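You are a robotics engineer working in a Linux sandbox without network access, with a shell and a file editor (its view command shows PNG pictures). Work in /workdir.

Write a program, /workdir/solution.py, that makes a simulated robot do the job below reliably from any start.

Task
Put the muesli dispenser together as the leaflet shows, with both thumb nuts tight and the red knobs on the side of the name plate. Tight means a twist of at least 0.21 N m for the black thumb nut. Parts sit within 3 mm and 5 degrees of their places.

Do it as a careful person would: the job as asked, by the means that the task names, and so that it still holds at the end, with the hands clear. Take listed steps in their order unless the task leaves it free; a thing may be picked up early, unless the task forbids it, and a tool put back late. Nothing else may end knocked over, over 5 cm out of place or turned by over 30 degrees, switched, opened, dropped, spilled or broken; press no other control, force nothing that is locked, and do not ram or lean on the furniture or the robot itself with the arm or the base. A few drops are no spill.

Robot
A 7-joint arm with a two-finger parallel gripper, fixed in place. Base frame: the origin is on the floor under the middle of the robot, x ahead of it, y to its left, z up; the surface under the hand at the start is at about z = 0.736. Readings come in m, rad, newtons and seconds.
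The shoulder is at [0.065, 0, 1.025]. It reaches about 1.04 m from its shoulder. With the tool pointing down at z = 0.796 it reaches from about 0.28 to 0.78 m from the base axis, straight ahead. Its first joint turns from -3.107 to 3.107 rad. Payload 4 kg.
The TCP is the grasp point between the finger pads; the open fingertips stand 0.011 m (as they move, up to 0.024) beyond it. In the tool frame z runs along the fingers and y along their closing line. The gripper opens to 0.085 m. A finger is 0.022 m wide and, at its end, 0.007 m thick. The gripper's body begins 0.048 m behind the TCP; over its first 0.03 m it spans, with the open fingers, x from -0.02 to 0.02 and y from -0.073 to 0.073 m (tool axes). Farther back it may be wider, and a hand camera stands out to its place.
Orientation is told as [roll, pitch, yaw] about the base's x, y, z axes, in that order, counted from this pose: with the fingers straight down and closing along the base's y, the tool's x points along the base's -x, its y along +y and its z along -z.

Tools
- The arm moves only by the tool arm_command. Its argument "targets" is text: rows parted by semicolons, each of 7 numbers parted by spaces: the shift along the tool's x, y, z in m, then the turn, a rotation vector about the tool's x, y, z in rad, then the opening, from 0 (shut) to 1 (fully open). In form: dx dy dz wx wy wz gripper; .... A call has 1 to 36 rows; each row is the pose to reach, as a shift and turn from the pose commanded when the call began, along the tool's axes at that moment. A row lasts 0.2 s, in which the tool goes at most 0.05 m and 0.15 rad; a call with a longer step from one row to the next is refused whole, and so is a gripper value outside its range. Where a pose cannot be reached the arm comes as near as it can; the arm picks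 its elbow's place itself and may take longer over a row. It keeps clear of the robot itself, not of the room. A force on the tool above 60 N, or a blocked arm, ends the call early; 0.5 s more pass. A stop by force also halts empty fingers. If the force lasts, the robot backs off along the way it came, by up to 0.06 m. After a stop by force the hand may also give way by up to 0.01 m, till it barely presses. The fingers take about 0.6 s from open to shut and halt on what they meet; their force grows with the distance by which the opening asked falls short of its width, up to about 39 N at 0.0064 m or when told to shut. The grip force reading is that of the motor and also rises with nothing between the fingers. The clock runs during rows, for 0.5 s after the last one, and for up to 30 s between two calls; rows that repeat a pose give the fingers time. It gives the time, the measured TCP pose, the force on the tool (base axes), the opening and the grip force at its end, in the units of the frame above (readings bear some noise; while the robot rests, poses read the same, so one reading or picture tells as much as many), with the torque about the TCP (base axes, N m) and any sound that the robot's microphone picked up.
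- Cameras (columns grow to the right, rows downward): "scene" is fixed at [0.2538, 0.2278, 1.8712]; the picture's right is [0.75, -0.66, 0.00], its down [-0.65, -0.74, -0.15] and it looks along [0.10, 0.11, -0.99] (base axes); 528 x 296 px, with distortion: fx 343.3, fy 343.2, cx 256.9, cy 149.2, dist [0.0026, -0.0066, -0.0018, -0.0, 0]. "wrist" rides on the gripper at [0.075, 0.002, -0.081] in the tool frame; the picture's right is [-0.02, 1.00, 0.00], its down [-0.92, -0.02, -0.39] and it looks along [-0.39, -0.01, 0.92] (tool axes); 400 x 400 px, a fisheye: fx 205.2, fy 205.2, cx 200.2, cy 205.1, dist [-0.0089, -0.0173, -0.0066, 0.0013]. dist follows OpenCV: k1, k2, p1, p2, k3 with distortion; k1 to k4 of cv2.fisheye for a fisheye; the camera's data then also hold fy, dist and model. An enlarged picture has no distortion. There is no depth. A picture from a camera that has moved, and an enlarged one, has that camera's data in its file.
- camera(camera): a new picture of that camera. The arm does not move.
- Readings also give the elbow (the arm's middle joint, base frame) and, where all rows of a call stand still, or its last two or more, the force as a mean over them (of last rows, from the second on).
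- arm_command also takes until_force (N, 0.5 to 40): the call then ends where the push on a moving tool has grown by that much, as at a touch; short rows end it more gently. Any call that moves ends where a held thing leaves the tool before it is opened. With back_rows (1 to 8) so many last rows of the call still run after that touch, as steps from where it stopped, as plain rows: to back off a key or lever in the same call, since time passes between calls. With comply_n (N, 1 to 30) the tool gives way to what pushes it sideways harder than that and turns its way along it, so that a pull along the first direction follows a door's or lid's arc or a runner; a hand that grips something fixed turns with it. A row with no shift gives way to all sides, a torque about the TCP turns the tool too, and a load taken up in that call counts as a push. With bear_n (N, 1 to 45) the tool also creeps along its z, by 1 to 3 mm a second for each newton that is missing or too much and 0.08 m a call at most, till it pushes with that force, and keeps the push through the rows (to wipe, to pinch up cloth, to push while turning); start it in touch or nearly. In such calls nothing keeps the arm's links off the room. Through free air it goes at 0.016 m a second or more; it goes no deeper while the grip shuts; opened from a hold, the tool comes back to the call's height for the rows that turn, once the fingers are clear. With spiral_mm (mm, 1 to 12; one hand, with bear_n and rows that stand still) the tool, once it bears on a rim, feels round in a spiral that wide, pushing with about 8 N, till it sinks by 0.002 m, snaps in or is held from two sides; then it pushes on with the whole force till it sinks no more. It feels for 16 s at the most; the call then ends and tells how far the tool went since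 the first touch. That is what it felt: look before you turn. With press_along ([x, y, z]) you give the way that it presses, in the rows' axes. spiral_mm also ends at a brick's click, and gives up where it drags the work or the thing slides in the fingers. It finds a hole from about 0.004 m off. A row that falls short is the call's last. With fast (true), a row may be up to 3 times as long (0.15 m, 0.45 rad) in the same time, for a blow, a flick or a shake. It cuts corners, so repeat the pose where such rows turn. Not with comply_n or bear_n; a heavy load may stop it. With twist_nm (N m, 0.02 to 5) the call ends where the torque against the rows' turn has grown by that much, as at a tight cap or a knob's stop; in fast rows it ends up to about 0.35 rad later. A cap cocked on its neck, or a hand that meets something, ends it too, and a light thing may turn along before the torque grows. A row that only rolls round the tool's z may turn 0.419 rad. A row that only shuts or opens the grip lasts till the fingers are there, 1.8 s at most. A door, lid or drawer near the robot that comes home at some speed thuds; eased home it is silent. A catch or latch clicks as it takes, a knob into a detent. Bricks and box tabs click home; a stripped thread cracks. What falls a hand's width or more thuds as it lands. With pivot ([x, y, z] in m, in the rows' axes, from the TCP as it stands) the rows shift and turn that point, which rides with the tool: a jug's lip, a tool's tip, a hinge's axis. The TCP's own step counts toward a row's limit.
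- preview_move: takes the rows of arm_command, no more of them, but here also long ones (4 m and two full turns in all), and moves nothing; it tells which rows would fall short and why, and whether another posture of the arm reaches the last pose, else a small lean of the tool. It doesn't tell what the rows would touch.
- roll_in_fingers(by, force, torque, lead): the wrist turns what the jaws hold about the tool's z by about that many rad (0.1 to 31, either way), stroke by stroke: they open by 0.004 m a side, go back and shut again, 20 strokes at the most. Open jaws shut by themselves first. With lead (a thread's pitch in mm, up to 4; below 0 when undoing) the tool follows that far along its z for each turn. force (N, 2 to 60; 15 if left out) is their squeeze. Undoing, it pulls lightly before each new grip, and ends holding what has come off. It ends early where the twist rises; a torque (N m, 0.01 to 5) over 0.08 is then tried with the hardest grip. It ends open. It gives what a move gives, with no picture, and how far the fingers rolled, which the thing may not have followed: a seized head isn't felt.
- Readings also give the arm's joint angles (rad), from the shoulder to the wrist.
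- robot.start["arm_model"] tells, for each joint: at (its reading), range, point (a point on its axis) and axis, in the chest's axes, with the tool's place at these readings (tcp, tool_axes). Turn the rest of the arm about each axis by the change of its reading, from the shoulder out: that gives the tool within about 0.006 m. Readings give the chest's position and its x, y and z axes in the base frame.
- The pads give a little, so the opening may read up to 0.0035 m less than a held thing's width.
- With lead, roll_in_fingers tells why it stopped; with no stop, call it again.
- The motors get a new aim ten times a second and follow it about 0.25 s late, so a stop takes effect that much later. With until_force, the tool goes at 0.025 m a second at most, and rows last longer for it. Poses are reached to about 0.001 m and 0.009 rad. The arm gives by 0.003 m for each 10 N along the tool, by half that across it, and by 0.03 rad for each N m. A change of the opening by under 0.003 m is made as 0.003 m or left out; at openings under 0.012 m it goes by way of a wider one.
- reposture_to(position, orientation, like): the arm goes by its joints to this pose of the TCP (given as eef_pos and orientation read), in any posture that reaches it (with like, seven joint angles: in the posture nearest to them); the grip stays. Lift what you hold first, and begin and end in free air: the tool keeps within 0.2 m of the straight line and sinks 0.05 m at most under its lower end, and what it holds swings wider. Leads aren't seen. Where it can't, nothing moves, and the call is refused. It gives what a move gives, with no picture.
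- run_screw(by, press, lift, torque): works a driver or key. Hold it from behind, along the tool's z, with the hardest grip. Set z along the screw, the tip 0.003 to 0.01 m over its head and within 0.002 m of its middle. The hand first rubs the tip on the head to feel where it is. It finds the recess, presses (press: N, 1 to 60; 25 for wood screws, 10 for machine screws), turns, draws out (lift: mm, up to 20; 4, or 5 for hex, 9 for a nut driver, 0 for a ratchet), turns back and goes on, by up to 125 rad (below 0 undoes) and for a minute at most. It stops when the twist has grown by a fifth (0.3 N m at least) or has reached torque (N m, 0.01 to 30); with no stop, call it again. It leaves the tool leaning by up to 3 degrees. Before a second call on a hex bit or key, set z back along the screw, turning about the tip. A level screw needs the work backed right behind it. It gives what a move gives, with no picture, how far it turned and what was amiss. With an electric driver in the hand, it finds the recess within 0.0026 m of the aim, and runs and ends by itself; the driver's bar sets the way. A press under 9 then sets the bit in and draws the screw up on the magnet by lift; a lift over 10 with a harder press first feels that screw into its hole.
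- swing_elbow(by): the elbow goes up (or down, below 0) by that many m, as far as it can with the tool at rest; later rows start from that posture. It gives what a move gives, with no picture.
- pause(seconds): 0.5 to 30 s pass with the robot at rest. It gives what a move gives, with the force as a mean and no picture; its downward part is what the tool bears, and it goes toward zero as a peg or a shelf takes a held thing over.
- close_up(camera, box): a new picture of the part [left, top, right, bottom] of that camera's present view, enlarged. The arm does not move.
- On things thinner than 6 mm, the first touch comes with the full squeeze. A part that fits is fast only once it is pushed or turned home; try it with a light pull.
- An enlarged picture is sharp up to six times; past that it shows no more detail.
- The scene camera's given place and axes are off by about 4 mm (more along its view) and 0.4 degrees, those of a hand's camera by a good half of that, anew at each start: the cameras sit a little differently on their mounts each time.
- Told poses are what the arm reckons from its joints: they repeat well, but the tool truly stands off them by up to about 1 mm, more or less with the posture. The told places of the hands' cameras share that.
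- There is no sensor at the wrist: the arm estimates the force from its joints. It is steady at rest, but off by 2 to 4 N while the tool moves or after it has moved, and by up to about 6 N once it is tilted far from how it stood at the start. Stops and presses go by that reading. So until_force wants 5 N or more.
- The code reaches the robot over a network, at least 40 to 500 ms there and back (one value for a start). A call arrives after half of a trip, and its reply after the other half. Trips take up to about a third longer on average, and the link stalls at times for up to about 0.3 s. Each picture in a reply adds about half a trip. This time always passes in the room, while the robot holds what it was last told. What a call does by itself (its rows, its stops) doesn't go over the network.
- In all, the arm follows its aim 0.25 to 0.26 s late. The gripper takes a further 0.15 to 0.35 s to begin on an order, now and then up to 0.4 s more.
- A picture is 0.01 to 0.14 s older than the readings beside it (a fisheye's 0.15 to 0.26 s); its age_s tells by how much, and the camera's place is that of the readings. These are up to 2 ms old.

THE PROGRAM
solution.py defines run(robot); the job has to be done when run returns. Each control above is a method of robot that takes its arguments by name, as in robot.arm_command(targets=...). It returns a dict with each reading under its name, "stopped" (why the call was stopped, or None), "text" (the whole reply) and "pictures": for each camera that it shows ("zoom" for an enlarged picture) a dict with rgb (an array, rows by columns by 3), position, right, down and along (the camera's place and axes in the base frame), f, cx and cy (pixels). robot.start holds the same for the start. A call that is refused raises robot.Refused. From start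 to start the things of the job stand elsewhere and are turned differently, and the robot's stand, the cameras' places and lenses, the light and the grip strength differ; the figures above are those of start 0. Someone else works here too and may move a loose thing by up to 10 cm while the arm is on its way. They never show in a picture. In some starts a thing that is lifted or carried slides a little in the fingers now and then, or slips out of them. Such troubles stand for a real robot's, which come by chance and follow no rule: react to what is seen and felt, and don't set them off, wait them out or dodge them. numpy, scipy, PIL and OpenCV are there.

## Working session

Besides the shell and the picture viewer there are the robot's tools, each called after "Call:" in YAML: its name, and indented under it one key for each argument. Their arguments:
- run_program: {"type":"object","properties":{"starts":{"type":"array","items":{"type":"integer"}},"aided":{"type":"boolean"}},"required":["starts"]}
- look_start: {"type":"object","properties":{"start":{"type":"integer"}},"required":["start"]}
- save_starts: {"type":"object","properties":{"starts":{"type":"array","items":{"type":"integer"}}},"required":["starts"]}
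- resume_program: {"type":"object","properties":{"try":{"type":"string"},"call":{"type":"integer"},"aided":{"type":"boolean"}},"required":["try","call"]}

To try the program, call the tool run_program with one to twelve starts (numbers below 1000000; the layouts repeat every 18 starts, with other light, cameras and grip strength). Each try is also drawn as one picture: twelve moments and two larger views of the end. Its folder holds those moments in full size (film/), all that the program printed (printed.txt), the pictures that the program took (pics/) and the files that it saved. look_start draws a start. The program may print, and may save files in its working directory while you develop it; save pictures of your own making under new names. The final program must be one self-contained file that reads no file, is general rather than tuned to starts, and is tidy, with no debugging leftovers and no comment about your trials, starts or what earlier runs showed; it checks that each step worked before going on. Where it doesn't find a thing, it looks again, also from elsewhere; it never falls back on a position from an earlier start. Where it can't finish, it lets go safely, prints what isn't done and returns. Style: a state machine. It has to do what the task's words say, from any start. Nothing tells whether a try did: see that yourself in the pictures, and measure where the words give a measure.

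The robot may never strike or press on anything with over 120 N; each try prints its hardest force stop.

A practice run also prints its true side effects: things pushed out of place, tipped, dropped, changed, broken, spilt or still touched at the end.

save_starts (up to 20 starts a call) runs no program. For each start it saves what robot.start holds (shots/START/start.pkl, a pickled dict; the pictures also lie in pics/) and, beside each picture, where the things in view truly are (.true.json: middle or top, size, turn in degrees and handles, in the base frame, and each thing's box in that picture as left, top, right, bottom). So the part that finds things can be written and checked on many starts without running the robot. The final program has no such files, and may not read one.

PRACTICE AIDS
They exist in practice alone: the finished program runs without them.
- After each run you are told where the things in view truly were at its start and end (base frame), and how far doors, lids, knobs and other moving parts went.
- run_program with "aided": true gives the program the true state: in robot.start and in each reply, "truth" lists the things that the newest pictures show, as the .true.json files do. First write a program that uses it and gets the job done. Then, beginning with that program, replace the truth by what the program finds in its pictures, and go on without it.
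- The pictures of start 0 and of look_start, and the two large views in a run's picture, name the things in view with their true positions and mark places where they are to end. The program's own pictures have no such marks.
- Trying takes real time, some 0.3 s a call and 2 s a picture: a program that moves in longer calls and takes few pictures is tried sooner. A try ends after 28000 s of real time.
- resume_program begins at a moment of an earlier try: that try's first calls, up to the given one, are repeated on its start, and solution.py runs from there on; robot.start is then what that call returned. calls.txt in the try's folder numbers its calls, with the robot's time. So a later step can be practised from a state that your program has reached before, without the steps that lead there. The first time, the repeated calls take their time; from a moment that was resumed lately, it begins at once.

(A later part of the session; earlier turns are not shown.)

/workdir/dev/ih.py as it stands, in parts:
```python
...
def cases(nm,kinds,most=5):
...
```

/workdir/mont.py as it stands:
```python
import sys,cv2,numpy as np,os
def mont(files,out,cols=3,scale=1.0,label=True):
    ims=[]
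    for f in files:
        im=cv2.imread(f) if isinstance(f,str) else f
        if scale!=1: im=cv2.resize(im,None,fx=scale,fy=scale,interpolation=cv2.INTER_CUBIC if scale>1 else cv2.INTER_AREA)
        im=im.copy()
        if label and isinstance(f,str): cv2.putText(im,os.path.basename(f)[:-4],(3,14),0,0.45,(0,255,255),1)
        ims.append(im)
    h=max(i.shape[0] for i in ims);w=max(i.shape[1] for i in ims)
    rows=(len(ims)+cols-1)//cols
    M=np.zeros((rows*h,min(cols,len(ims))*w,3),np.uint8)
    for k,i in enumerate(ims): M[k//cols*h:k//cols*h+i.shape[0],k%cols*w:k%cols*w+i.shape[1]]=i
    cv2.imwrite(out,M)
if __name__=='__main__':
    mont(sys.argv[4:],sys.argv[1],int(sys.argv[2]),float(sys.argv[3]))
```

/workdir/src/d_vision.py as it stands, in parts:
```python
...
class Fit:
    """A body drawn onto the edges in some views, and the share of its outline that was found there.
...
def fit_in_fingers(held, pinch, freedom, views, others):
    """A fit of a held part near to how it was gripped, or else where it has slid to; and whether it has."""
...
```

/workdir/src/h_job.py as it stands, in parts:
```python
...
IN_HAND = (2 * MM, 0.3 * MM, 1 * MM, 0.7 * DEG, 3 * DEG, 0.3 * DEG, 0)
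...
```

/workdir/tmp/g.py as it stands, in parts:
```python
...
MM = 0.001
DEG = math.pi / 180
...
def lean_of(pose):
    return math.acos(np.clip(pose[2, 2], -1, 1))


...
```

```bash
cd /workdir && sed -n 380,730p src/h_job.py
```

```text
        yield from map(self.errand_for_room, parts)
        yield from (self.errand_aside(part, rest) for part in parts for rest in rest_poses(part))

    def spot_for_load(self):
        """A pose in which the held part can be put down: on a free spot, or else where it was."""
        for ways in self.room.standings(self.part, resting(self.part)):
            stances = [self.room.stance(self.grip.shut, there, APPROACH, self.room.bodies()) for there in ways]
            pose = min(stances, key=lambda stance: stance[0])[1]
            if pose is not None:
                return pose
        return self.part.pose

    # ---- states: finding things

    def straighten(self, bearing):
        """Go up into free air, and there to the posture with the elbow on top."""
        arm = self.arm
        height = 0.42 + (arm.pose[2, 3] - self.held().bottom if self.load else 0)
        above = within_reach(raised(arm.pose, max(self.room.table + height - arm.pose[2, 3], 0)))
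        if arm.line(above, speed=0.15):
            arm.reposture(above)
        if not any(arm.reposture(self.lookout(bearing + aside, 0.45, height)) for aside in (0, 0.5, -0.5)):
            arm.raise_elbow()

    def unfold(self):
        arm = self.arm
        if arm.joints[1] < 0 or abs(arm.joints[2]) > 0.6:
            self.straighten(self.middle_bearing())
        arm.line(within_reach(raised(arm.pose, max(self.room.table + 0.39 - arm.pose[2, 3], 0))), speed=0.2)
        return self.survey

    def survey(self):
        self.views, self.surveyed = self.views[:3] if self.focus is not None else [], True
        middle = self.middle_bearing() + (0, 7, -7)[self.attempts % 3] * DEG
        for radius, lean, bearings, outwards in ((0.6, 15, (55, 33, 11, -11, -33, -55), (0.04, 0.26)),
                                                 (0.35, 0, (-51, -17, 17, 51), (-0.02,))):
            for bearing in bearings:
                self.travel(self.lookout(middle + bearing * DEG, radius, lean=lean * DEG))
                self.views += filter(None, map(self.look_down, outwards))
        return self.review if self.grips else self.find_base

    def find_base(self):
        room, chart = self.room, self.charts()[0]
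        self.arm.lenses["wrist"].ground = np.median([np.median(view.image[::8, ::8], (0, 1)) for view in self.views], 0)
        places = chart.places(Body("base", SHAPES["base"], frame(), 0.96), 3)
        room.stand = best_body(places, self.views, [], (*ON_TABLE[:2], 0.01, 0, 0, 0.1, 0.04))
        if not room.stand:
            raise Trouble("the base is not in sight")
        facing = self.middle_bearing() - math.pi / 2 + np.arange(-45, 45, 1.2) * DEG
        places = [place for size in np.arange(0.83, 1.04, 0.025) for place in
                  chart.places(Body("leaflet", SHAPES["leaflet"], frame(), size), 1, yaws=facing)]
        room.leaflet = best_body(places, self.views, [room.stand], (*ON_TABLE[:6], 0.02))
        return self.calibrate

    def calibrate(self):
        room, views = self.room, []
        bearing, radius = bearing_of(room.stand.position)
        for spin, height, lean, inward in ((2.4, 0.27, 0, 0), (1.3, 0.22, 0.3, 0.1), (0, 0.36, 0.1, 0),
                                           (-1.3, 0.22, 0, 0.03), (-2.4, 0.26, 0.4, 0.1)):
            self.travel(self.lookout(bearing, min(radius - inward, 0.58), height, lean, spin))
            views += self.views_of(room.stand)
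        calibrate(self.arm.lenses["wrist"], [room.stand], views + nearest_views(self.views, room.stand, 4), [])
        if min(share_seen(room.stand, [view], []) for view in views) < 0.45:
            self.arm.lenses["wrist"].error = np.eye(4)
            raise Trouble("the base is not where it was")
        room.table, self.anchor = room.stand.position[2], room.stand.pose
        if room.leaflet:
            leaflet = room.leaflet.at(raised(room.leaflet.pose, room.table - room.leaflet.position[2]))
            room.leaflet = best_body([(1, leaflet)], self.views, [room.stand], (*ON_TABLE[:6], 0.02)) or leaflet
        self.grips = {kind: grips_for(kind, room.stand.size) for kind in KINDS}
        return self.find_parts

    def look_about(self):
        self.views, self.surveyed = [], False
        bearing, radius = bearing_of(self.focus)
        for aside, inward in ((-0.11, 0.12), (0, 0), (0.11, 0.12)):
            self.travel(self.lookout(bearing + aside / radius, np.clip(radius - inward, 0.33, 0.62)))
            self.views += filter(None, [self.arm.look(self.focus * (1, 1, 0) + UP * self.room.table, 0.23)])
        return self.review

    def review(self):
        """Forget the parts that are no longer where they were, and follow the stand if it was moved."""
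        room = self.room
        for body in [room.stand] + room.loose:
            others = room.bodies(but=body)
            fit = Fit(body, nearest_views(self.views, body, 3), others, body.pose, SEATED, 3 * MM, 2 * MM)
            if fit.count > 30 and fit.share < 0.45:
                if body is room.stand:
                    room.stand = best_body(self.charts()[0].places(resting(body), 3), self.views, others, ON_TABLE) or body
                    self.anchor = room.stand.pose
                else:
                    room.loose.remove(body)
        return self.find_parts

    def find_parts(self):
        charts = self.charts()
        for kind in ("deck", "pan", "grate", "hopper", "lid", "chute", "wheel", "nut"):
            self.find(kind, charts)
        self.room.note_top()
        if self.missing() and not self.surveyed:
            return self.survey
        if self.step.kind in self.missing() or self.missing() and not self.attempts:
            raise Trouble("not in sight: " + ", ".join(self.missing()), self.seat()[:3, 3] if self.attempts % 2 else None)
        self.focus = None
        return self.choose

    # ---- states: taking a part

    def choose(self):
        self.errand, self.views = None, []
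        if not self.steps:
            return self.finish
        if self.arm.twisted:
            self.straighten(bearing_of(self.arm.pose[:3, 3])[0])
        if self.focus is not None:
            return self.look_about
        if self.step.kind in self.missing():
            return self.survey
        if self.step.kind != "nut" and self.sits(self.wanted()[0], 6 * MM, 8 * DEG):
            return self.inspect
        return self.plan

    def plan(self):
        self.attempts += 1
        if self.attempts > MOST_ATTEMPTS:
            return self.finish
        parts = self.wanted()
        strays = [part for part in parts if not self.room.rests(part)]
        self.errand = next(filter(None, self.errands(strays[:1] or parts)), None)
        if not self.errand:
            raise self.doubt((strays or parts)[0], f"there is no way to take the {self.step.name}")
        return self.approach

    def approach(self):
        room, part, views = self.room, self.part, []
        for height in (OVERVIEW, APPROACH):
            self.travel(within_reach(self.grip.drawn_off(part.pose @ self.grip.pose, height)))
            if height == OVERVIEW:
                self.arm.grip(self.grip.gape)
            fresh = self.views_of(part)
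            views += fresh
            found = self.fit_part(part, views).body
            if share_seen(found, fresh, room.bodies(but=part)) < 0.45:
                raise self.doubt(part, f"the {part.kind} is not where it was")
            turned, part.pose = gap_between(found.pose, part.pose)[1], found.pose
            if self.on_stud(part):
                part.pose = upright(part.position, yaw_of(part.pose))
            if turned > 40 * DEG or not room.admits(part.pose @ self.grip.pose, self.grip.gape, part):
                return self.plan
        return self.grasp

    def grasp(self):
        arm, tool = self.arm, self.part.pose @ self.grip.pose
        self.touch(tool, 0.025, force=10)
        if gap_between(arm.pose, tool)[0] > 4 * MM:
            raise Trouble("something is in the fingers' way")
        arm.grip(0)
        if not self.holds():
            raise Trouble("the fingers missed")
        self.room.loose.remove(self.part)
        self.gripped = frame((inverse(arm.pose) @ tool)[:3, 3] * (1, 0, 1)) @ inverse(self.grip.shut.pose)
        self.load = self.part.at(self.gripped)
        return self.tighten if self.on_stud(self.part) else self.lift

    def lift(self):
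        above = raised(self.arm.pose, APPROACH)
        if self.room.rests(self.part):
            self.move(above, speed=0.08)
        elif self.touch(above, 0.025, force=15):
            raise Trouble("the part is caught")
        self.fit_load(self.views_of(self.held()))
        return self.bring if self.errand.spot is None else self.set_down

    def set_down(self):
        spot = self.errand.spot
        self.travel(within_reach(self.tool_for(raised(spot, 0.03))))
        self.fit_load(self.views_of(self.held()))
        if not self.touch(self.tool_for(raised(spot, 4 * MM)), 0.025):
            self.touch(self.tool_for(raised(spot, -1 * MM)), 0.006)
        self.let_go(spot)
        return self.choose

    # ---- states: fitting a part

    def bring(self):
        self.travel(within_reach(self.tool_for(self.aim(z=self.entry + HOVER))))
        return self.align

    def align(self):
        arm = self.arm
        for attempt in range(6):
            low = self.measure() < self.entry + 4 * MM
            miss = np.linalg.norm((self.held().corners() - self.load.at(self.aim()).corners())[:, :2], axis=1).max()
            if not self.room.admits(self.tool_for(self.aim(z=self.short + 1 * MM)), self.grip.width):
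                raise Trouble("the part has slid too far in the fingers")
            if low and miss < (0.4 * self.step.play + 0.25 * attempt) * MM:
                break
            # The arm makes no very short moves, so each correction goes by way of a pose higher up.
            above, goal = (self.tool_for(self.aim(z=self.entry + more)) for more in (8 * MM, 0))
            self.expect(arm.follow(paced([arm.pose, above], 0.2) + paced([above, goal], 0.15) + [goal]), goal)
        return self.start_thread if self.step.kind == "nut" else self.insert

    def insert(self):
        for x, y, z, *tilt in CORNER_FIRST if self.step.kind == "pan" else ((0, 0, self.step.short + 3, 0, 0),):
            met = self.touch(self.tool_for(self.aim(x * MM, y * MM, z * self.scale, np.array([*tilt, 0]) * DEG)), 0.015)
        if not met or self.height() < self.short + 5 * MM:
            # The play is used to make up for the drift of the parts below.
            back = -np.clip(self.drift(self.seat()), -0.8 * MM, 0.8 * MM)
            self.touch(self.tool_for(shifted(self.aim(z=self.short - 0.7 * MM), back)), 0.006)
        # A part that sticks again and again deep in its guide is let go; the check after that decides.
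        leeway = max(self.short + 1 * MM, 2.7 * MM, min(self.errand.misses, 3) * self.entry / 14)
        return self.release if self.measure() < leeway else self.retry

    def retry(self):
        self.move(raised(self.arm.pose, max(self.entry - self.height(), 4 * MM)), speed=0.04)
        if self.errand.misses + 1 == len(NUDGES):
            raise Trouble("the part does not go home")
        self.errand.misses += 1
        return self.align

    def stroke(self, direction):
        """Swing the hand about the stud as far as it is free to go; clockwise, it sinks with the thread.

        Gives the angle, and whether the twist on the way rose to that of a tight nut.
        """
        arm, errand, aims = self.arm, self.errand, []
        lead, watch = (self.lead, {"twist_nm": TIGHT}) if direction == CLOCKWISE else (0, {})
        for angle in np.arange(0, 3.3, 0.1):
            aim = self.aim(z=max(errand.height - lead * angle, 0), tilt=UP * direction * angle)
            if aims and not self.room.lets_swing(self.tool_for(aim), direction, self.grip.gape, self.room.bodies()):
                break
            aims.append(aim)
        tools = [self.tool_for(aim) for aim in aims]
        stopped = arm.follow(paced([arm.pose] + tools, 1.0), touching=True, **watch)
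        resisted = bool(stopped) and ("twist" in stopped or "torque" in stopped)
        if resisted:
            reached = np.argmin([gap_between(arm.pose, tool)[1] for tool in tools])
            stopped = arm.follow(paced([arm.pose] + tools[reached + 1:-1] + tools[-1:], 1.0), touching=True)
        self.expect(stopped, tools[-1])
        errand.turned, errand.height = self.turned_to(aims[-1]), aims[-1][2, 3] - self.seat()[2, 3]
        return 0.1 * (len(aims) - 1), resisted

    def start_thread(self):
        """Press the nut on the stud, turn it, and try with a light pull whether the thread has taken."""
        errand, turned = self.errand, self.errand.turned
        self.touch(self.tool_for(self.aim(z=self.entry - 8 * MM)), 0.005, force=6)
        errand.height = self.height()
        self.stroke(CLOCKWISE)
        self.move(self.tool_for(self.aim(z=errand.height + 1 * MM)), speed=0.005, touching=True)
        self.touch(self.tool_for(self.aim(z=errand.height + 6 * MM)), 0.004, force=6)
        if self.height() > errand.height + 3.5 * MM:
            errand.turned = turned
            return self.retry
        self.move(self.tool_for(self.aim(z=errand.height + 0.5 * MM)), speed=0.005, touching=True)
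        self.let_go(raised(self.seat() @ errand.turned, errand.height))
        return self.plan

    def tighten(self):
        """Run the nut down its whole thread, and on till it resists in two strokes in a row."""
        arm, errand, turned, resisted = self.arm, self.errand, 0.0, []
        errand.turned, errand.height = self.turned_to(self.part.pose), max(self.height(), 0)
        self.load = self.load.at(inverse(arm.pose) @ self.aim(z=errand.height))
        for _ in range(80):
            angle, hard = self.stroke(CLOCKWISE)
            turned, resisted = turned + angle, resisted + [hard]
            if turned > THREAD_TURN and all(resisted[-2:]) or turned > 1.5 * THREAD_TURN:
                break
            arm.grip(self.grip.gape)
            self.stroke(-CLOCKWISE)
            arm.grip(0)
            if not self.holds():
                raise Trouble("the nut left its stud")
        if not any(resisted[-4:]):
            print(f"The fingers slip on the {self.step.name} before the twist reads {TIGHT} N m.")
        self.let_go(self.aim())
        return self.check

    def release(self):
        self.let_go(self.held().pose)
        return self.check

    def seen_home(self):
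        part = self.wanted()[0]
        self.views += self.views_of(part)
        fit = self.fit_seated(part, self.views)
        if fit.share < 0.3:
            raise Trouble(f"the {self.step.name} is not seen in its place", part.centre)
        centred = norm(self.drift(part.pose)) < (2.3 + 0.2 * self.attempts) * MM
        return centred and self.sits(part, (1.5 if part.kind == "nut" else 2.6) * MM, 4 * DEG)

    def check(self):
        """A glossy part shows too little from one side."""
        return self.accept if self.seen_home() and not self.part.shape.glossy else self.inspect

    def inspect(self):
        """Look at the seat from a little way off."""
        part = self.wanted()[0]
        bearing, radius = bearing_of(part.centre)
        top = part.corners()[:, 2].max() - self.room.table
        self.travel(self.lookout(bearing, radius - 0.15, top + 0.06, 25 * DEG))
        return self.accept if self.seen_home() else self.plan

    def accept(self):
        room, part = self.room, self.wanted()[0]
        local, drawn = inverse(room.stand.pose) @ np.array([part.pose, self.seat(as_drawn=True)])
        self.built[self.step.name] = upright((*local[:2, 3], drawn[2, 3]), wrap(yaw_of(local), math.pi))
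        self.drawn[self.step.name] = drawn
        room.loose.remove(part)
        room.stand = room.stand.joined(part)
        self.steps.pop(0)
        self.attempts, self.mirages = 0, []
        return self.choose

    # ---- states: when something went wrong, and the end

    def recover(self):
        arm = self.arm
        if self.errand:
            self.grip.cost += 0.1
        if self.load and self.holds() and self.errand.spot is None:
            self.errand.spot = self.spot_for_load()
            if not self.touch(within_reach(raised(arm.pose, APPROACH)), 0.025, force=12):
                if arm.twisted:
                    self.straighten(bearing_of(arm.pose[:3, 3])[0])
                return self.set_down
        if self.errand and self.focus is None:
            self.focus = (self.held() if self.load else self.part).centre
        self.empty_hand()
        self.errand = None
        if arm.twisted:
            self.straighten(bearing_of(arm.pose[:3, 3])[0])
        return self.survey if self.focus is None else self.look_about

    def empty_hand(self):
        """Lower what is held till it rests, open the fingers and draw them up."""
        arm = self.arm
        if self.load and self.holds():
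            arm.line(raised(arm.pose, self.room.table - self.held().bottom), speed=0.025, until_force=8)
        self.load = None
        if arm.asked == 0:
            arm.grip(max(self.grip.gape, arm.opening + 0.012))
        clear = self.grip.drawn_off(arm.pose, APPROACH) if self.errand else raised(arm.pose, 0.02)
        arm.line(within_reach(clear), speed=0.025, until_force=15)

    def finish(self):
        self.empty_hand()
        self.travel(self.lookout(self.middle_bearing() + 0.9, 0.46, 0.45))


def run(robot):
    Job(robot).run()
```

```bash
cd /workdir && cat src/c_parts2.py && cat dev/ih.py dev/slid.py dev/lib.py dev/sub.py
```

```text
# ------------------------------------------------- how the parts are handled

X, Y = np.array([1.0, 0, 0]), np.array([0, 1.0, 0])


@dataclass
class Site:
    """A place on a part for the fingers, in mm. They may go on past the point by the room.

    Fingers that come on a slant (degrees) tip the part as they shut.
    """
    point: tuple
    closing: np.ndarray
    width: float
    room: float
    leans: tuple
    cost: float = 0.0
    approach: tuple = (0, 0, -1)
    far_side_cost: float = 0.0
    margin: float = 9
    slants: tuple = (0,)


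@dataclass
class Kind:
    """How a part is held and looked at, and the turns (degrees) after which it may also be left.

    It looks the same after each of `copies` turns about the axis; one that spins fits at any such turn.
    After the turns (degrees) and shifts (mm) that are called lookalikes it looks nearly the same.
    At least the share `plain` of its faces looks even. One that sags may tilt across the pads.
    """
    copies: int
    sights: tuple
    sites: tuple = ()
    rests: tuple = ()
    most_tilt: float = 180
    spins: bool = False
    axis: tuple = (0, 0, 1)
    lookalikes: tuple = ()
    plain: float = 0.0
    sags: bool = False

    def likenesses(self):
        turns = np.outer(np.arange(self.copies) * 2 * math.pi / self.copies, self.axis)
        return np.array([frame(rotation=turn(vector)) for vector in turns])


def leans(most, step=10):
    return tuple(range(-most, most + 1, step))


def all_round(point, closing, width, room, angles, cost, **more):
    """Sites for taking a part from the side or from below."""
    return [Site(point, closing, width, room, (0,), cost, turn(closing * angle * DEG) @ -UP, **more) for angle in angles]


ROLLED = tuple((0, angle, 0) for angle in (60, -60, 90, 30, -30))
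KINDS = {
    "base": Kind(1, ((0, 0, 30, 150),)),
    "leaflet": Kind(1, ()),
    "pan": Kind(2, ((0, 0, 0, 130), (90, 0, 0, 75), (-90, 0, 0, 75)), (
        Site((0, 53.6, 12), Y, 2.6, 6.2, leans(40)),
        Site((108.5, 0, 12), X, 2.6, 6.2, leans(40), 1.0)), most_tilt=65, plain=0.45),
    "grate": Kind(2, ((0, 0, 0, 130), (85, 0, 5, 70), (-85, 0, 5, 70)), (
        Site((TAB_X, 0, 24), X, 3, 10, leans(50, 5), margin=6),),
        most_tilt=65, lookalikes=tuple((0, 0, 0, x, 0, 0) for x in (-14, -9, -5, 5, 9, 14)), sags=True),
    "deck": Kind(2, ((0, 0, 0, 120), (POST_X - 5, 0, -10, 40), (5 - POST_X, 0, -10, 40)), (
        Site((0, 0, 6), X, 68.4, 4.3, leans(20)),
        Site((0, 0, 6), Y, 75.6, 4.3, leans(30), 0.6)), most_tilt=65, plain=0.35),
    "nut": Kind(12, ((0, 0, 0, 80), (0, 0, 4, 30)), (
        Site((0, 0, 10.5), X, NUT_FLATS, 8, leans(45, 5), margin=7),
        Site((0, 0, 10.5), X, NUT_FLATS, 8, leans(55, 11), 0.4, margin=3.5),
        Site((0, 0, 10.5), turn(UP * 15 * DEG) @ X, NUT_FLATS + 0.6, 8, leans(55, 11), 0.7, margin=3.5),
        Site((0, 0, 10.5), X, NUT_FLATS, 3.3, leans(45, 15), 0.2, UP),
        Site((0, 0, NUT_TOP / 2), UP, NUT_TOP, 8, leans(45, 15), 1.0, Y),
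        *all_round((0, 0, 10.5), X, NUT_FLATS, 7, (-90, 90), 0.2)), ((90, 0, 0), (180, 0, 0)), spins=True,
        lookalikes=((0, 0, 10), (0, 0, -10), (180, 0, 0)), plain=0.45),
    "chute": Kind(2, ((0, 0, 20, 110), (0, 0, 50, 60)), (
        Site((0, 0, 78), X, 58, 12, leans(60)),
        Site((0, 0, 78), Y, 58, 12, leans(60), 0.4),
        *all_round((0, 0, 55), X, 58, 3, range(75, 300, 15), 0.2),
        *all_round((0, 0, 48), Y, 58, 3, range(75, 300, 15), 0.4),
        *(site for z in (42, 76) for axis in (X, Y) for site in all_round((0, 0, z), axis, 58, 0, range(40, 330, 14), 0.9)),
        *all_round((0, 0, 55), X, 58, 0, (90, 270), 2.5, margin=14, slants=(-24, -12, 12, 24)),
        *all_round((0, 0, 45), Y, 58, 0, (90, 270), 2.5, margin=14, slants=(-24, -12, 12, 24)),
        Site((27, 0, 80), X, 3.9, 10, leans(45, 15), 1.2, margin=5)), ((90, 0, 0), (0, 90, 0), (180, 0, 0)),
        lookalikes=((0, 0, 90),), plain=0.3),
    "wheel": Kind(2, ((0, 0, 0, 110), (0, -10, 0, 60)), (
        Site((0, -55.5, 3), X, 8, 12, leans(50), far_side_cost=0.4),
        *all_round((0, 0, 0), Y, 44, -5.5, range(-90, 90, 15), 1.0),
        *(Site((0, 0, 0), roll @ X, (41, 37)[k % 2], (8, 14)[k % 2], leans(45, 15), 1.5, roll @ -UP)
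          for k, roll in enumerate(turn(Y * angle * DEG) for angle in range(0, 180, 30)))), ROLLED,
        most_tilt=95, spins=True, axis=(0, 1, 0), lookalikes=ROLLED, plain=0.1),
    "hopper": Kind(24, ((0, 0, 0, 130), (0, 0, 105, 75), (0, 0, 5, 50)), (
        Site((0, 48.5, 123), Y, 3, 13, leans(30)),
        Site((0, 48.5, 128), Y, 3, 10, leans(50, 5), 0.3),
        *all_round((0, 0, 11), Y, 62, 9, (-135, -120, -105, -90, 90, 105, 120, 135), 1.0)),
        ((90, 0, 0), (62.4, 0, 0), (180, 0, 0)), spins=True, plain=0.7, sags=True),
    "lid": Kind(24, ((0, 0, -40, 130), (0, 0, 5, 62)), (
        Site((0, 0, 27), Y, 23.8, 9.5, leans(50, 5)),
        Site((0, 38, 6), UP, 12.5, 8, leans(20), 1.5, -Y, margin=6, slants=(0, -25, 25))),
        ((149, 0, 0), (180, 0, 0), (28, 0, 0)), spins=True, plain=0.75),
}


def misfit(kind, pose, target):
    """Distance and angle between two poses of a part, leaving out turns that make no difference."""
    kind = KINDS[kind]
    if kind.spins:
        return gap_between(pose, target)[0], norm(shortest_turn(pose[:3, :3] @ kind.axis, target[:3, :3] @ kind.axis))
    return min((gap_between(like, target) for like in pose @ kind.likenesses()), key=lambda gap: gap[1])


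@dataclass
class Step:
    """A part goes to the seat (mm) on a support. It enters that far above, with that much play.

    Where the fingers have no room at the seat, they let go that much short of it.
    """
    name: str
    kind: str
    support: str
    seat: tuple
    entry: float
    play: float
    short: float = 0.0


# The pan goes in corner first and slides up to the rails there: shifts in mm, tilts in degrees.
CORNER_FIRST = ((3, 3, 19, 3.1, -1.6), (3, 3, 10.2, 3.1, -1.6), (-1, -1, 10.2, 3.1, -1.6), (-1, -1, 4.5, 0, 0))
# The ways in which the pan can stay up on the rails: lift in mm, tilts in degrees.
ON_RAILS = ((3.4, 3.8, 0), (3.4, -3.8, 0), (3.4, 0, 1.9), (3.4, 0, -1.9), (7, 0, 0))
# A wheel may go into its slots turned about its axle, where that helps the arm to reach.
WHEEL_TURNS = (0, 4, -4, 15, -15, 30, -30)
THREAD_PITCH, THREAD_TURN = 1.25, 37.0


def leaflet_steps():
    pair = (("left", -1), ("right", 1))
    steps = [Step("pan", "pan", "base", (0, 0, PAN_SEAT), 14, 2, 3.5),
             Step("grate", "grate", "pan", (0, 0, PAN_FLOOR), PAN_TOP - PAN_FLOOR, 2),
             Step("deck", "deck", "base", (0, 0, COLLAR_TOP), STUD_TOP - COLLAR_TOP, 1)]
    steps += [Step(f"{side} nut", "nut", "base", (x * POST_X, 0, COLLAR_TOP + DECK_TOP),
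                   STUD_TOP - COLLAR_TOP - DECK_TOP, 1) for side, x in pair]
    steps += [Step(f"{side} chute", "chute", "deck", (x * WINDOW_X, 0, DECK_TOP - CHUTE_SHOULDER),
                   CHUTE_SHOULDER, 1.5) for side, x in pair]
    steps += [Step(f"{side} wheel", "wheel", f"{side} chute", (0, 0, CHUTE_AXLE),
                   CHUTE_TOP - CHUTE_AXLE + WHEEL_AXLE, 1.5) for side, _ in pair]
    steps += [Step(f"{side} hopper", "hopper", f"{side} chute", (0, 0, CHUTE_TOP - HOPPER_FLANGE),
                   HOPPER_FLANGE, 1.4) for side, _ in pair]
    steps += [Step(f"{side} lid", "lid", f"{side} hopper", (0, 0, HOPPER_TOP - LID_BRIM),
                   LID_BRIM, 2) for side, _ in pair]
    return steps
from lib import *
def stand_of(r):
    s=B(r['stand'])
    for n,p in r['built'].items():
        if n!='base': s=s.joined(Body(n.split()[-1],SHAPES[n.split()[-1]],s.pose@p,s.size))
    return s
def cases(nm,kinds,most=5):
    R=Rec(nm); n=0; g0=None
    s=B(R.at('find_parts')['stand']); bias=s.centre-R.d['truth']['base'][0][1]['centre']
    for i,r in enumerate(R.rec[:-1]):
        if r['load'] and r['load'][0] in kinds and r['state'] in('lift','align','set_down','insert'):
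            if r['state']=='lift': n=0; g0=r['gripped']; st=stand_of(r)
            cs=[c for c in R.pics if r['call']<c<=R.rec[i+1]['call']]; groups=[]
            for c in cs:
                if groups and groups[-1][-1]==c-1: groups[-1].append(c)
                else: groups.append([c])
            for g in groups[:1]+groups[1:][-1:]:
                n+=1
                if n>most: break
                p=R.pics[g[-1]]; held=B(r['load']).at(p['tool']@g0)
                ts=[t for t in p['truth'] if t['name'].split()[-1]==held.kind and norm(held.centre-t['centre'])<0.03]
                if ts: yield (nm[-3:]+' c%d %s'%(g[0],r['state']),[R.view(c) for c in g],held,p['tool']@r['pinch'],[st]+[B(b) for b in r['loose']],dict(ts[-1],centre=ts[-1]['centre']+bias))
if __name__=='__main__':
    out=[]
    for nm in sys.argv[3:]:
        for tag,V,held,pinch,others,t in cases(nm,sys.argv[2].split(','),4):
            fits=[Fit(held,V,others,pinch,BY_A_WALL if held.kind in('pan','grate','hopper') else IN_HAND,max(4*MM,0.07*held.reach))]
            for o,sag,sw in SLIDES:
                sl=pinch@frame(UP*o*MM,turn((sag*DEG,sw*DEG,0))); fits.append(Fit(held.at(sl@inverse(pinch)@held.pose),V,others,sl,SLID,8*MM))
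            out.append((held.kind,tag,[(f.share,f.trust,f.count,*((f.body.centre-t['centre'])@pinch[:3,:3]*1e3),lean_of(f.body.pose)/DEG-t['tilt']) for f in fits],(held.centre-t['centre'])@pinch[:3,:3]*1e3))
    pickle.dump(out,open(f'../tmp/{sys.argv[1]}.pkl','wb'))
import re,glob,sys,numpy as np
rows=[]
for f in sorted(sum([glob.glob(f'/workdir/runs/{p}/log.txt') for p in sys.argv[1:]],[])):
    st=''
    for l in open(f):
        if l.startswith('=='): st=l.split()[1]
        if l.startswith('  grip'): g=l.split('polar')[0].split('cost')[1]
        m=re.match(r'\s+fit_load(\d+) (\w+) (\S+) moved \[(.*?)\] \[(.*?)\] (.*)',l)
        if m:
            d=np.array(m.group(4).split(),float); r=np.array(m.group(5).split(),float)
            t=re.match(r'true \[(.*?)\]',m.group(6)); e=np.linalg.norm(np.array(t.group(1).split(),float)) if t else 0
            if (np.linalg.norm(d)>(9 if m.group(2)=='hopper' else 4 if m.group(2)=='grate' else 2.2) or np.linalg.norm(r)>5 or 3.5<e<50) and float(g.split()[0])<0.35: rows.append((m.group(2),f.split('/')[-2].replace('start',''),st,m.group(1),m.group(3),d,r,m.group(6)))
for r in sorted(rows,key=lambda r:r[:2]): print(*r)
import glob,pickle,sys,time,os
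os.environ.setdefault('OPENBLAS_NUM_THREADS','1')
sys.path.insert(0,'/workdir')
from mont import mont
for f in sorted(glob.glob('/workdir/src/*.py')): exec(compile(open(f).read(),f,'exec'))
np.set_printoptions(suppress=True,precision=3,linewidth=200)
def overlay(v,bodies,others=(),k=1.5,dist=0.001):
    im=cv2.resize(v.image[:,:,::-1].astype('u1'),None,fx=k,fy=k,interpolation=cv2.INTER_CUBIC)
    for b in bodies:
        ol=Outline(v,b,[o for o in list(bodies)+list(others) if o is not b])
        if len(ol):
            ol.match(dist); P,g,t,sp,_=ol.misses(dist*0.4)
            for u,tt in zip(v.project(P)[0],t): cv2.circle(im,tuple(int(x) for x in ((u+0.5)*k-0.5)*8),8,(0,200,0) if tt>0.12 else (255,0,255),-1,cv2.LINE_AA,3)
    return im
def truth_body(t,size=None,z0=None):
    k=t['name'].split()[-1]; L=dict(base=310,pan=220,grate=208,deck=306,chute=58,wheel=41,hopper=100,lid=104,nut=28,leaflet=455)[k]
    b=Body(k,SHAPES[k],upright([*t['centre'][:2],z0 or t['foot_top_z'][0]],t['yaw']*DEG),size or t['size'][0]/L/MM)
    if k=='wheel': b.pose=b.seat((0,13,18.3))
    return b
class Rec:
    def __init__(s,name):
        d=pickle.load(open(f'/workdir/runs/{name}/rec.pkl','rb')); s.rec=d['rec']; s.pics=d['pics']; s.d=d
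        s.lens=Lens('wrist',{}); s.lens.error=s.rec[-1]['error']; s.lens.ground=np.median([np.median(v.image[::8,::8],(0,1)) for v in s.views('survey')],0)
    def view(s,c):
        p=s.pics[c]; v=View(dict(p,rgb=cv2.imdecode(p['png'],1)),s.lens if p['cam']=='wrist' else Lens('scene',{}),hand_at(p['tool'],p['width'])); v.call=c; return v
    def views(s,state,k=0):
        i=[j for j,r in enumerate(s.rec) if r['state']==state][k]; hi=s.rec[i+1]['call'] if i+1<len(s.rec) else 1e9
        return [s.view(c) for c in s.pics if s.rec[i]['call']<c<=hi]
    def at(s,state,k=0): return [r for r in s.rec if r['state']==state][k]
def B(t): return t and Body(t[0],SHAPES[t[0]],t[1],t[2])
def sub(p,a,b):
    p='/workdir/'+p; s=open(p).read(); assert s.count(a)==1,(p,s.count(a),a); open(p,'w').write(s.replace(a,b,1))
def between(p,a,b,new):
    p='/workdir/'+p; s=open(p).read(); i=s.index(a); j=s.index(b,i+1) if b else len(s); open(p,'w').write(s[:i]+new+s[j:])
```

```bash
cd /workdir && cat src/f_arm.py && ls runs | tail -40 | tr '\n' ' '
```

```text
# ----------------------------------------------------------------------- arm

SHOULDER = np.array([0.06, 0.0, 1.025])
UPPER_ARM, FOREARM, HAND_LENGTH = 0.4208, 0.3143, 0.3095
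STRETCH = 0.727
ROW_SHIFT, ROW_TURN, ROW_TIME, MOST_ROWS = 0.046, 0.138, 0.2, 36


def bearing_of(point):
    """Bearing and distance of a point from the first joint's axis."""
    offset = point - SHOULDER
    return math.atan2(offset[1], offset[0]), norm(offset[:2])


def polar_of(pose):
    """A tool pose as bearing, radius, height, lean (two numbers) and spin, about the first joint."""
    bearing, radius = bearing_of(pose[:3, 3])
    axes = turn(-UP * bearing) @ pose[:3, :3]
    lean = shortest_turn(-UP, axes[:, 2])
    axes = turn(-lean) @ axes
    return np.array([bearing, radius, pose[2, 3], lean[0], lean[1], math.atan2(axes[1, 0], axes[0, 0])])


def pose_of(polar):
    bearing, radius, height, lean_x, lean_y, spin = polar
    position = (SHOULDER[0] + radius * math.cos(bearing), radius * math.sin(bearing), height)
    return frame(position, turn(UP * bearing) @ turn([lean_x, lean_y, 0]) @ turn(UP * spin) @ np.diag([1.0, -1, -1]))


def wrist_of(pose):
    return pose[:3, 3] - HAND_LENGTH * pose[:3, 2]


def joints_for(pose):
    """The joint angles for a tool pose with the elbow on top, or None out of reach."""
    wrist = wrist_of(pose) - SHOULDER
    span = norm(wrist)
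    if not 0.26 < span < STRETCH:
        return None
    bend = math.acos((span ** 2 - UPPER_ARM ** 2 - FOREARM ** 2) / (2 * UPPER_ARM * FOREARM))
    rise = math.acos(wrist[2] / span) - math.asin(FOREARM * math.sin(bend) / span)
    bearing = math.atan2(wrist[1], wrist[0])
    hand = (turn(UP * bearing) @ turn([0, rise + bend, 0])).T @ pose[:3, :3] @ np.diag([-1.0, -1, 1])
    flip = 1 if hand[0, 2] > -0.1 * abs(hand[1, 2]) else -1
    return np.array([bearing, rise, 0.0, bend, -math.atan2(flip * hand[1, 2], flip * hand[0, 2]),
                     flip * math.acos(np.clip(hand[2, 2], -1, 1)), -math.atan2(flip * hand[2, 1], -flip * hand[2, 0])])


def strain(pose):
    """A cost that grows toward the ends of the joints' ranges and for a straight wrist; infinite beyond the ends."""
    joints = joints_for(pose)
    if joints is None or joints[1] < 0.05 or abs(joints[5]) >= 2.0 or abs(joints[6]) > 2.85:
        return math.inf
    if abs(polar_of(pose)[5] - joints[6]) > 1.7:
        return math.inf
    straight = np.clip(0.5 - joints[5], 0, 0.4) * (1 + abs(joints[4]))
    return max(0, 0.6 - joints[3]) + max(0, abs(joints[6]) - 2.4) + 2 * max(0, joints[5] - 1.85) + straight


def within_reach(pose):
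    """The pose, drawn in or out and leaned as far as it takes to reach it with the upper arm ahead."""
    polar = polar_of(pose)
    for _ in range(150):
        joints = joints_for(pose_of(polar))
        if joints is None:
            polar[1] -= math.copysign(0.003, norm(wrist_of(pose_of(polar)) - SHOULDER) - 0.5)
        elif joints[5] >= 2.0:
            polar[4] -= 0.01
        elif joints[1] < 0.05:
            polar[1] += 0.003
        else:
            break
    return pose_of(polar)


def arm_spheres(pose):
    """Points along the upper arm and the forearm."""
    joints = joints_for(pose)
    wrist = wrist_of(pose)
    if joints is None:
        return np.linspace(SHOULDER, wrist, 16)
    elbow = SHOULDER + UPPER_ARM * turn(UP * joints[0]) @ turn([0, joints[1], 0]) @ UP
    return np.vstack([np.linspace(SHOULDER, elbow, 8)[3:], np.linspace(elbow, wrist, 9)])


def paced(path, pace):
    """One pose a row along a finely given path, at that share of top speed, eased at both ends."""
    gaps = [gap_between(a, b) for a, b in zip(path, path[1:])]
    clock = np.cumsum([0] + [max(shift / ROW_SHIFT, angle / ROW_TURN, 1e-9) for shift, angle in gaps]) / pace
    count = math.ceil(clock[-1]) + (2 if clock[-1] * pace > 0.2 else 0)
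    speeds = np.minimum(np.minimum(np.arange(count), np.arange(count)[::-1]) + 1, 3)
    poses = []
    for moment in np.cumsum(speeds) / speeds.sum() * clock[-1]:
        k = int(np.clip(np.searchsorted(clock, moment), 1, len(path) - 1))
        poses.append(blend(path[k - 1], path[k], (moment - clock[k - 1]) / (clock[k] - clock[k - 1])))
    return poses


class Arm:
    """Moves the tool to poses in the base frame, and takes pictures."""

    def __init__(self, robot):
        self.robot = robot
        self.note(robot.pause(seconds=0.5))
        self.asked, self.blocked = 1.0, False
        self.lenses = {name: Lens(name, robot.camera(camera=name)["pictures"][name]) for name in ("wrist", "scene")}
        self.mount = inverse(self.pose) @ told_pose(self.lenses["wrist"].data)
        self.mount_readings = 1

    def note(self, reply):
        axes = Rotation.from_euler("xyz", reply["orientation"]).as_matrix() @ np.diag([-1.0, 1, -1])
        self.pose, self.give = frame(reply["eef_pos"], axes), np.eye(4)
        self.opening = reply["gripper_width"]
        self.joints = np.array(reply["joint angles"])
        self.torque = np.array(reply["torque"])
        return reply["stopped"]

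    @property
    def hand(self):
        return hand_at(self.pose, self.opening)

    @property
    def twisted(self):
        """Whether the arm is far from the posture that the plans count on."""
        _, rise, upper_roll, _, fore_roll, wrist, _ = self.joints
        return self.blocked or rise < -0.1 or not -1.2 < upper_roll < 0.9 or abs(fore_roll) > 1.8 and wrist < 0

    @property
    def eye(self):
        """The wrist camera's pose in the tool's frame."""
        return self.mount @ self.lenses["wrist"].error

    def follow(self, poses, touching=False, **options):
        """Run the poses as rows. Gives why the arm stopped early, or None.

        Rows count from the pose last ordered, from which a tool that touches something may stand off.
        """
        while poses:
            rows, ordered = [np.zeros(6)], self.pose @ self.give
            for step in inverse(ordered) @ np.array(poses[:MOST_ROWS]):
                row = np.concatenate([step[:3, 3], turn_vector(step[:3, :3])])
                if norm(row[:3] - rows[-1][:3]) > 1.06 * ROW_SHIFT or norm(row[3:] - rows[-1][3:]) > 1.06 * ROW_TURN:
                    break
                rows.append(row)
            if len(rows) == 1:
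                poses = paced([ordered, poses[0]], 0.5) + poses[1:]
                continue
            last, poses = poses[len(rows) - 2], poses[len(rows) - 1:]
            stopped = self.send(rows[1:], last if touching else None, **options)
            if stopped:
                return stopped
            distance, angle = gap_between(self.pose, last)
            if distance > 12 * MM or angle > 4 * DEG:
                self.blocked = True
                return "the arm fell short"
        return None

    def send(self, rows, ordered, **options):
        targets = "; ".join(" ".join(f"{value:.5f}" for value in (*row, self.asked)) for row in rows)
        stopped = self.note(self.robot.arm_command(targets=targets, **options))
        if ordered is not None and not stopped and gap_between(self.pose, ordered)[0] < 0.01:
            self.give = inverse(self.pose) @ ordered
        return stopped

    def line(self, goal, speed=0.12, rest=1, **options):
        return self.follow(paced([self.pose, goal], speed * ROW_TIME / ROW_SHIFT) + [goal] * rest, **options)

    def reposture(self, goal):
        """Go to the pose by the joints, ending with the elbow on top."""
        angles = Rotation.from_matrix(goal[:3, :3] @ np.diag([-1.0, 1, -1])).as_euler("xyz")
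        try:
            self.note(self.robot.reposture_to(position=goal[:3, 3].tolist(), orientation=angles.tolist(),
                                              like=joints_for(goal).tolist()))
        except self.robot.Refused:
            return False
        self.blocked = False
        return True

    def raise_elbow(self):
        if abs(self.joints[2]) > 0.8 and self.joints[5] > 0.4:
            self.note(self.robot.swing_elbow(by=0.3))

    def grip(self, opening):
        self.asked = float(np.clip(opening / FULL_OPENING, 0, 1))
        self.send([np.zeros(6)] * 3, self.pose @ self.give)

    def look(self, point, radius, camera="wrist"):
        """An enlarged picture of a ball about the point, or None if the camera can't show it."""
        lens = self.lenses[camera]
        eye = self.pose @ self.eye if camera == "wrist" else told_pose(lens.data) @ lens.error
        local = carry(inverse(eye), point)
        if local[2] < 0.45 * norm(local):
            return None
        try:
            picture = self.robot.close_up(camera=camera, box=lens.box(local, radius))["pictures"]["zoom"]
        except self.robot.Refused:
            return None
        if camera == "wrist":
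            # The camera's axes are told more finely than the tool's, so they give the tool's pose.
            self.mount_readings += 1
            if self.mount_readings < 16:
                self.mount = blend(self.mount, inverse(self.pose) @ told_pose(picture), 1 / self.mount_readings)
            self.pose = told_pose(picture) @ inverse(self.mount)
        return View(picture, lens, self.hand)
018_start138 018_start139 018_start140 018_start141 018_start142 018_start143 019_start144 019_start145 019_start146 019_start147 019_start148 019_start150 019_start152 019_start153 020_start162 020_start163 020_start164 020_start165 020_start166 020_start168 020_start169 020_start170 020_start173 020_start174 020_start177 020_start178 021_start0 021_start5 022_start162 022_start181 022_start185 022_start187 022_start189 022_start190 022_start192 022_start193 022_start194 022_start195 022_start196 022_start197 
```

```bash
cd /workdir && python3 dev/slid.py '01[689]_*' '02*' | grep ^nut | cut -c1-170; cat > dev/nuth.py <<'E'
from lib import *
from ih import stand_of,cases
out=[]
for nm in sys.argv[2:]:
    try:
        for tag,V,held,pinch,others,t in cases(nm,['nut'],6):
            f=Fit(held,V,others,pinch,IN_HAND,4*MM)
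            g,slid=fit_in_fingers(held,pinch,IN_HAND,V,others) if f.share<=0.82 else (f,False)
            e=lambda f:(round(f.share,2),round(f.trust,2),f.count,((f.body.centre-t['centre'])*1e3).round(1),round(lean_of(f.body.pose)/DEG-t['tilt'],1))
            if f.share<=0.85: print(nm,tag,*e(f),'| SLID' if slid else '',*(e(g) if slid else ()),flush=True)
            out.append(f.share)
    except Exception as ex: print(nm,'ERR',ex)
print(len(out),np.percentile(out,[1,5,25,50]))
E
cd dev && (timeout 500 python3 nuth.py x $(cd ../runs; ls -d 020_*) > ../tmp/n1.txt & timeout 500 python3 nuth.py x $(cd ../runs; ls -d 022_*) > ../tmp/n2.txt; wait); cat ../tmp/n1.txt ../tmp/n2.txt | cut -c1-170
```

```text
nut 016_114 align 40 0.98/158 [ 0.1 -1.5  1.1] [-0.5  0.  -0. ] true [-0.4 -1.2 -3.4] tilt 1/0.3 yaw -8.0 
nut 016_114 align 42 0.96/155 [ 0.1 -1.7  1. ] [-0.7  0.1 -0. ] true [-1.  -1.1 -3.2] tilt 1/0.3 yaw -7.5 
nut 019_147 lift 60 0.95/186 [-0.1 -1.8  1.2] [-6.8  0.2 -0.1] true [ 0.  -0.1  0.3] tilt 0/1.2 yaw 14.4 
nut 019_147 align 61 0.94/186 [-0.  -1.7  1.1] [-6.7  0.2 -0.1] true [-0.8 -0.4  0.2] tilt 1/0.2 yaw 14.9 
nut 019_147 align 63 0.88/190 [ 0.1 -1.3  0.3] [-5.9  0.1 -0.1] true [-1.3 -0.4 -1. ] tilt 1/1.0 yaw 14.4 
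nut 020_163 align 55 0.90/196 [ 0.2 -4.2 -3.3] [-8.6 -0.8 -0.5] true [-1.6 -2.  -2.8] tilt 1/8.8 yaw -6.3 
nut 020_163 align 57 0.92/202 [-0.  -0.1 -0.1] [-0.1 -0.1 -0.1] true [-0.6 -2.  -3.4] tilt 9/0.2 yaw -6.4 
nut 020_163 align 59 0.94/200 [-0.  -0.2  0.7] [-0.3 -0.1 -0.1] true [-2.   1.4 -2.9] tilt 9/0.1 yaw -6.5 
nut 020_163 align 63 0.92/202 [-0.  -0.2  0.8] [-0.3 -0.1 -0.1] true [-0.6 -2.3 -3.6] tilt 9/0.3 yaw -6.4 
nut 020_163 align 65 0.94/200 [-0.  -0.2  1.6] [-0.4 -0.1 -0.1] true [-1.5  1.6 -3.8] tilt 9/0.0 yaw -6.7 
nut 020_163 align 67 0.92/185 [ 0.1 -3.4  1.6] [-1.6 -0.1 -0. ] true [-1.6 -2.9 -5.2] tilt 10/1.3 yaw -7.0 
nut 020_163 align 69 0.91/194 [ 0.1 -3.4  1.5] [-1.6 -0.1 -0. ] true [-1.1 -2.1 -5.7] tilt 11/0.1 yaw -7.0 
nut 022_181 align 96 0.94/196 [ 0.2 -4.5 -4.2] [-12.1  -0.4   0. ] true [-1.4 -3.6 -4.1] tilt 1/12.1 yaw -14.4 
nut 022_181 align 98 0.97/203 [ 0.   0.  -0.2] [-0.1 -0.   0. ] true [-1.7 -2.7 -5.4] tilt 12/0.5 yaw 15.0 
nut 022_181 align 100 0.96/203 [-0.   0.1 -0.1] [-0.3 -0.   0. ] true [-2.3  1.  -4.8] tilt 12/0.3 yaw 14.3 
nut 022_181 align 102 0.92/201 [-0.  -0.1 -0. ] [-0.   0.1  0.1] true [-1.6 -2.4 -5.2] tilt 12/0.1 yaw 6.7 
nut 022_181 align 104 0.92/203 [ 0.  -0.2 -0.2] [-0.3  0.1  0.1] true [-1.8  1.6 -4.9] tilt 12/0.3 yaw 6.8 
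nut 022_181 align 106 0.89/200 [-0.1 -0.2 -0.2] [-0.   0.1  0.1] true [-1.1 -2.7 -5.5] tilt 12/0.3 yaw 6.8 
nut 022_181 align 108 0.91/202 [-0.1 -0.2 -0.1] [-0.1  0.1  0.1] true [-1.4 -2.1 -5.1] tilt 12/0.2 yaw 6.8 
nut 022_181 align 110 0.93/201 [ 0.  -0.2 -0.2] [-0.3  0.1  0.1] true [-2.1  1.1 -5.5] tilt 12/0.4 yaw 6.8 
nut 022_181 align 112 0.93/204 [ 0.  -0.2 -0.1] [-0.1  0.1  0.1] true [-1.3 -2.4 -5.2] tilt 12/0.4 yaw 7.0 
nut 022_181 align 114 0.90/200 [-0.1 -0.2  0.1] [-0.2  0.1  0.1] true [-1.8  1.7 -5. ] tilt 12/0.1 yaw 6.4 
nut 022_181 align 116 0.96/186 [-0.  -0.2  0.2] [-0.1  0.1  0.1] true [-2.  -2.4 -4.3] tilt 12/0.0 yaw 7.1 
nut 022_187 lift 63 0.95/193 [ 0.1 -2.5  1. ] [-0.8  0.2 -0.2] true [0.6 0.2 0.3] tilt 1/0.7 yaw -6.3 
nut 022_187 align 64 0.93/188 [ 0.1 -2.6  1. ] [-1.1  0.2 -0.2] true [ 0.1  0.9 -0. ] tilt 1/0.3 yaw -5.9 
nut 022_187 align 66 0.96/187 [ 0.1 -2.6  0.9] [-1.1  0.2 -0.2] true [-0.2  0.1 -0.9] tilt 1/0.3 yaw -6.0 
nut 022_187 align 68 0.97/188 [ 0.1 -2.6  0.8] [-1.1  0.2 -0.2] true [ 0.5  0.5 -0.8] tilt 2/0.2 yaw -6.0 
nut 022_192 align 67 0.96/215 [ 0.6  3.1 -2.5] [10.3 -0.5  0.2] true [-2.2 -0.5 -3. ] tilt 0/9.8 yaw -14.3 
nut 022_192 align 69 0.96/216 [-0.   0.1 -0.1] [ 0.3 -0.1  0.1] true [-2.3 -0.5 -3.8] tilt 10/0.4 yaw -14.8 
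nut 022_192 align 73 0.96/216 [-0.   0.1  0.3] [ 0.4 -0.1  0.1] true [-1.7 -0.1 -3.5] tilt 10/0.2 yaw -14.2 
nut 022_192 align 77 0.96/216 [-0.  -0.1  0.6] [ 0.3 -0.1  0. ] true [-1.7 -0.4 -3.3] tilt 9/0.5 yaw -14.8 
020_start163 163 c279 align 0.8 0.46 177 [-0.9 -0.8 -2.6] 3.0 | SLID 0.9 0.54 196 [-1.3 -1.8 -4.2] 7.8
020_start163 163 c282 align 0.79 0.46 180 [ 0.1 -0.9 -2.8] -3.2 | SLID 0.91 0.54 200 [-0.3 -1.7 -4.7] -8.9
020_start163 163 c289 align 0.8 0.49 184 [-1.2  1.5 -2.9] -5.1 | SLID 0.91 0.56 200 [-1.6  1.7 -3.8] -8.6
020_start163 163 c296 align 0.82 0.48 181 [-0.1 -1.5 -3.7] -5.1 | SLID 0.92 0.54 200 [-0.3 -2.  -4.5] -8.4
020_start170 170 c199 align 0.75 0.44 167 [ 0.3  0.7 -0.1] -1.5 
020_start174 174 c319 align 0.84 0.56 206 [-0.5  0.3  0.1] 0.3 
020_start174 174 c322 align 0.84 0.5 212 [-0.4  0.4 -0.9] 0.6 
020_start178 178 c173 lift 0.72 0.55 174 [ 0.8 -0.9 -0.2] 0.5 
73 [0.744 0.801 0.923 0.971]
022_start181 181 c350 align 0.82 0.56 196 [-0.  -0.8 -1.1] -0.2 | SLID 0.98 0.58 202 [-0.8 -2.5 -5.6] -11.8
022_start181 181 c358 align 0.75 0.52 195 [ 0.1  0.1 -0.6] -0.0 | SLID 0.97 0.6 202 [-1.5  1.1 -5.1] -11.8
022_start181 181 c362 align 0.79 0.46 198 [-0.  -0.6 -1.3] -0.1 | SLID 0.91 0.53 203 [-0.8 -2.2 -5.3] -11.4
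022_start181 181 c369 align 0.71 0.43 198 [ 0.7  0.7 -0.5] 0.4 | SLID 0.92 0.55 203 [-1.   1.8 -5.2] -11.1
022_start190 190 c219 lift 0.71 0.5 184 [-0.4  0.3  0.2] 0.5 
022_start192 192 c289 align 0.84 0.54 202 [0.5 0.4 0.1] -0.5 
022_start192 192 c295 align 0.8 0.56 209 [-0.4  0.5 -0.6] -1.2 | SLID 0.95 0.61 216 [-1.8  0.4 -3.6] -9.7
022_start192 192 c302 align 0.81 0.61 190 [ 0.8  0.9 -0. ] -0.6 | SLID 0.96 0.66 216 [ 0.3  2.1 -2.5] -8.8
022_start192 192 c306 align 0.82 0.58 204 [ 0.1  0.9 -0.4] -1.0 | SLID 0.95 0.61 216 [-1.2  0.7 -3.1] -9.8
022_start192 192 c313 align 0.82 0.6 194 [ 0.5  0.9 -0.1] -1.3 | SLID 0.98 0.67 202 [-0.7  3.  -1.8] 3.3
022_start193 193 c292 align 0.74 0.46 168 [ 0.4 -0.  -0.3] -0.9 
022_start195 195 c198 lift 0.6 0.42 173 [-1.1 -0.7 -0.9] -0.1 
022_start196 196 c192 lift 0.64 0.46 174 [ 0.5 -1.3 -0.3] 0.7 
89 [0.639 0.748 0.913 0.965]
```

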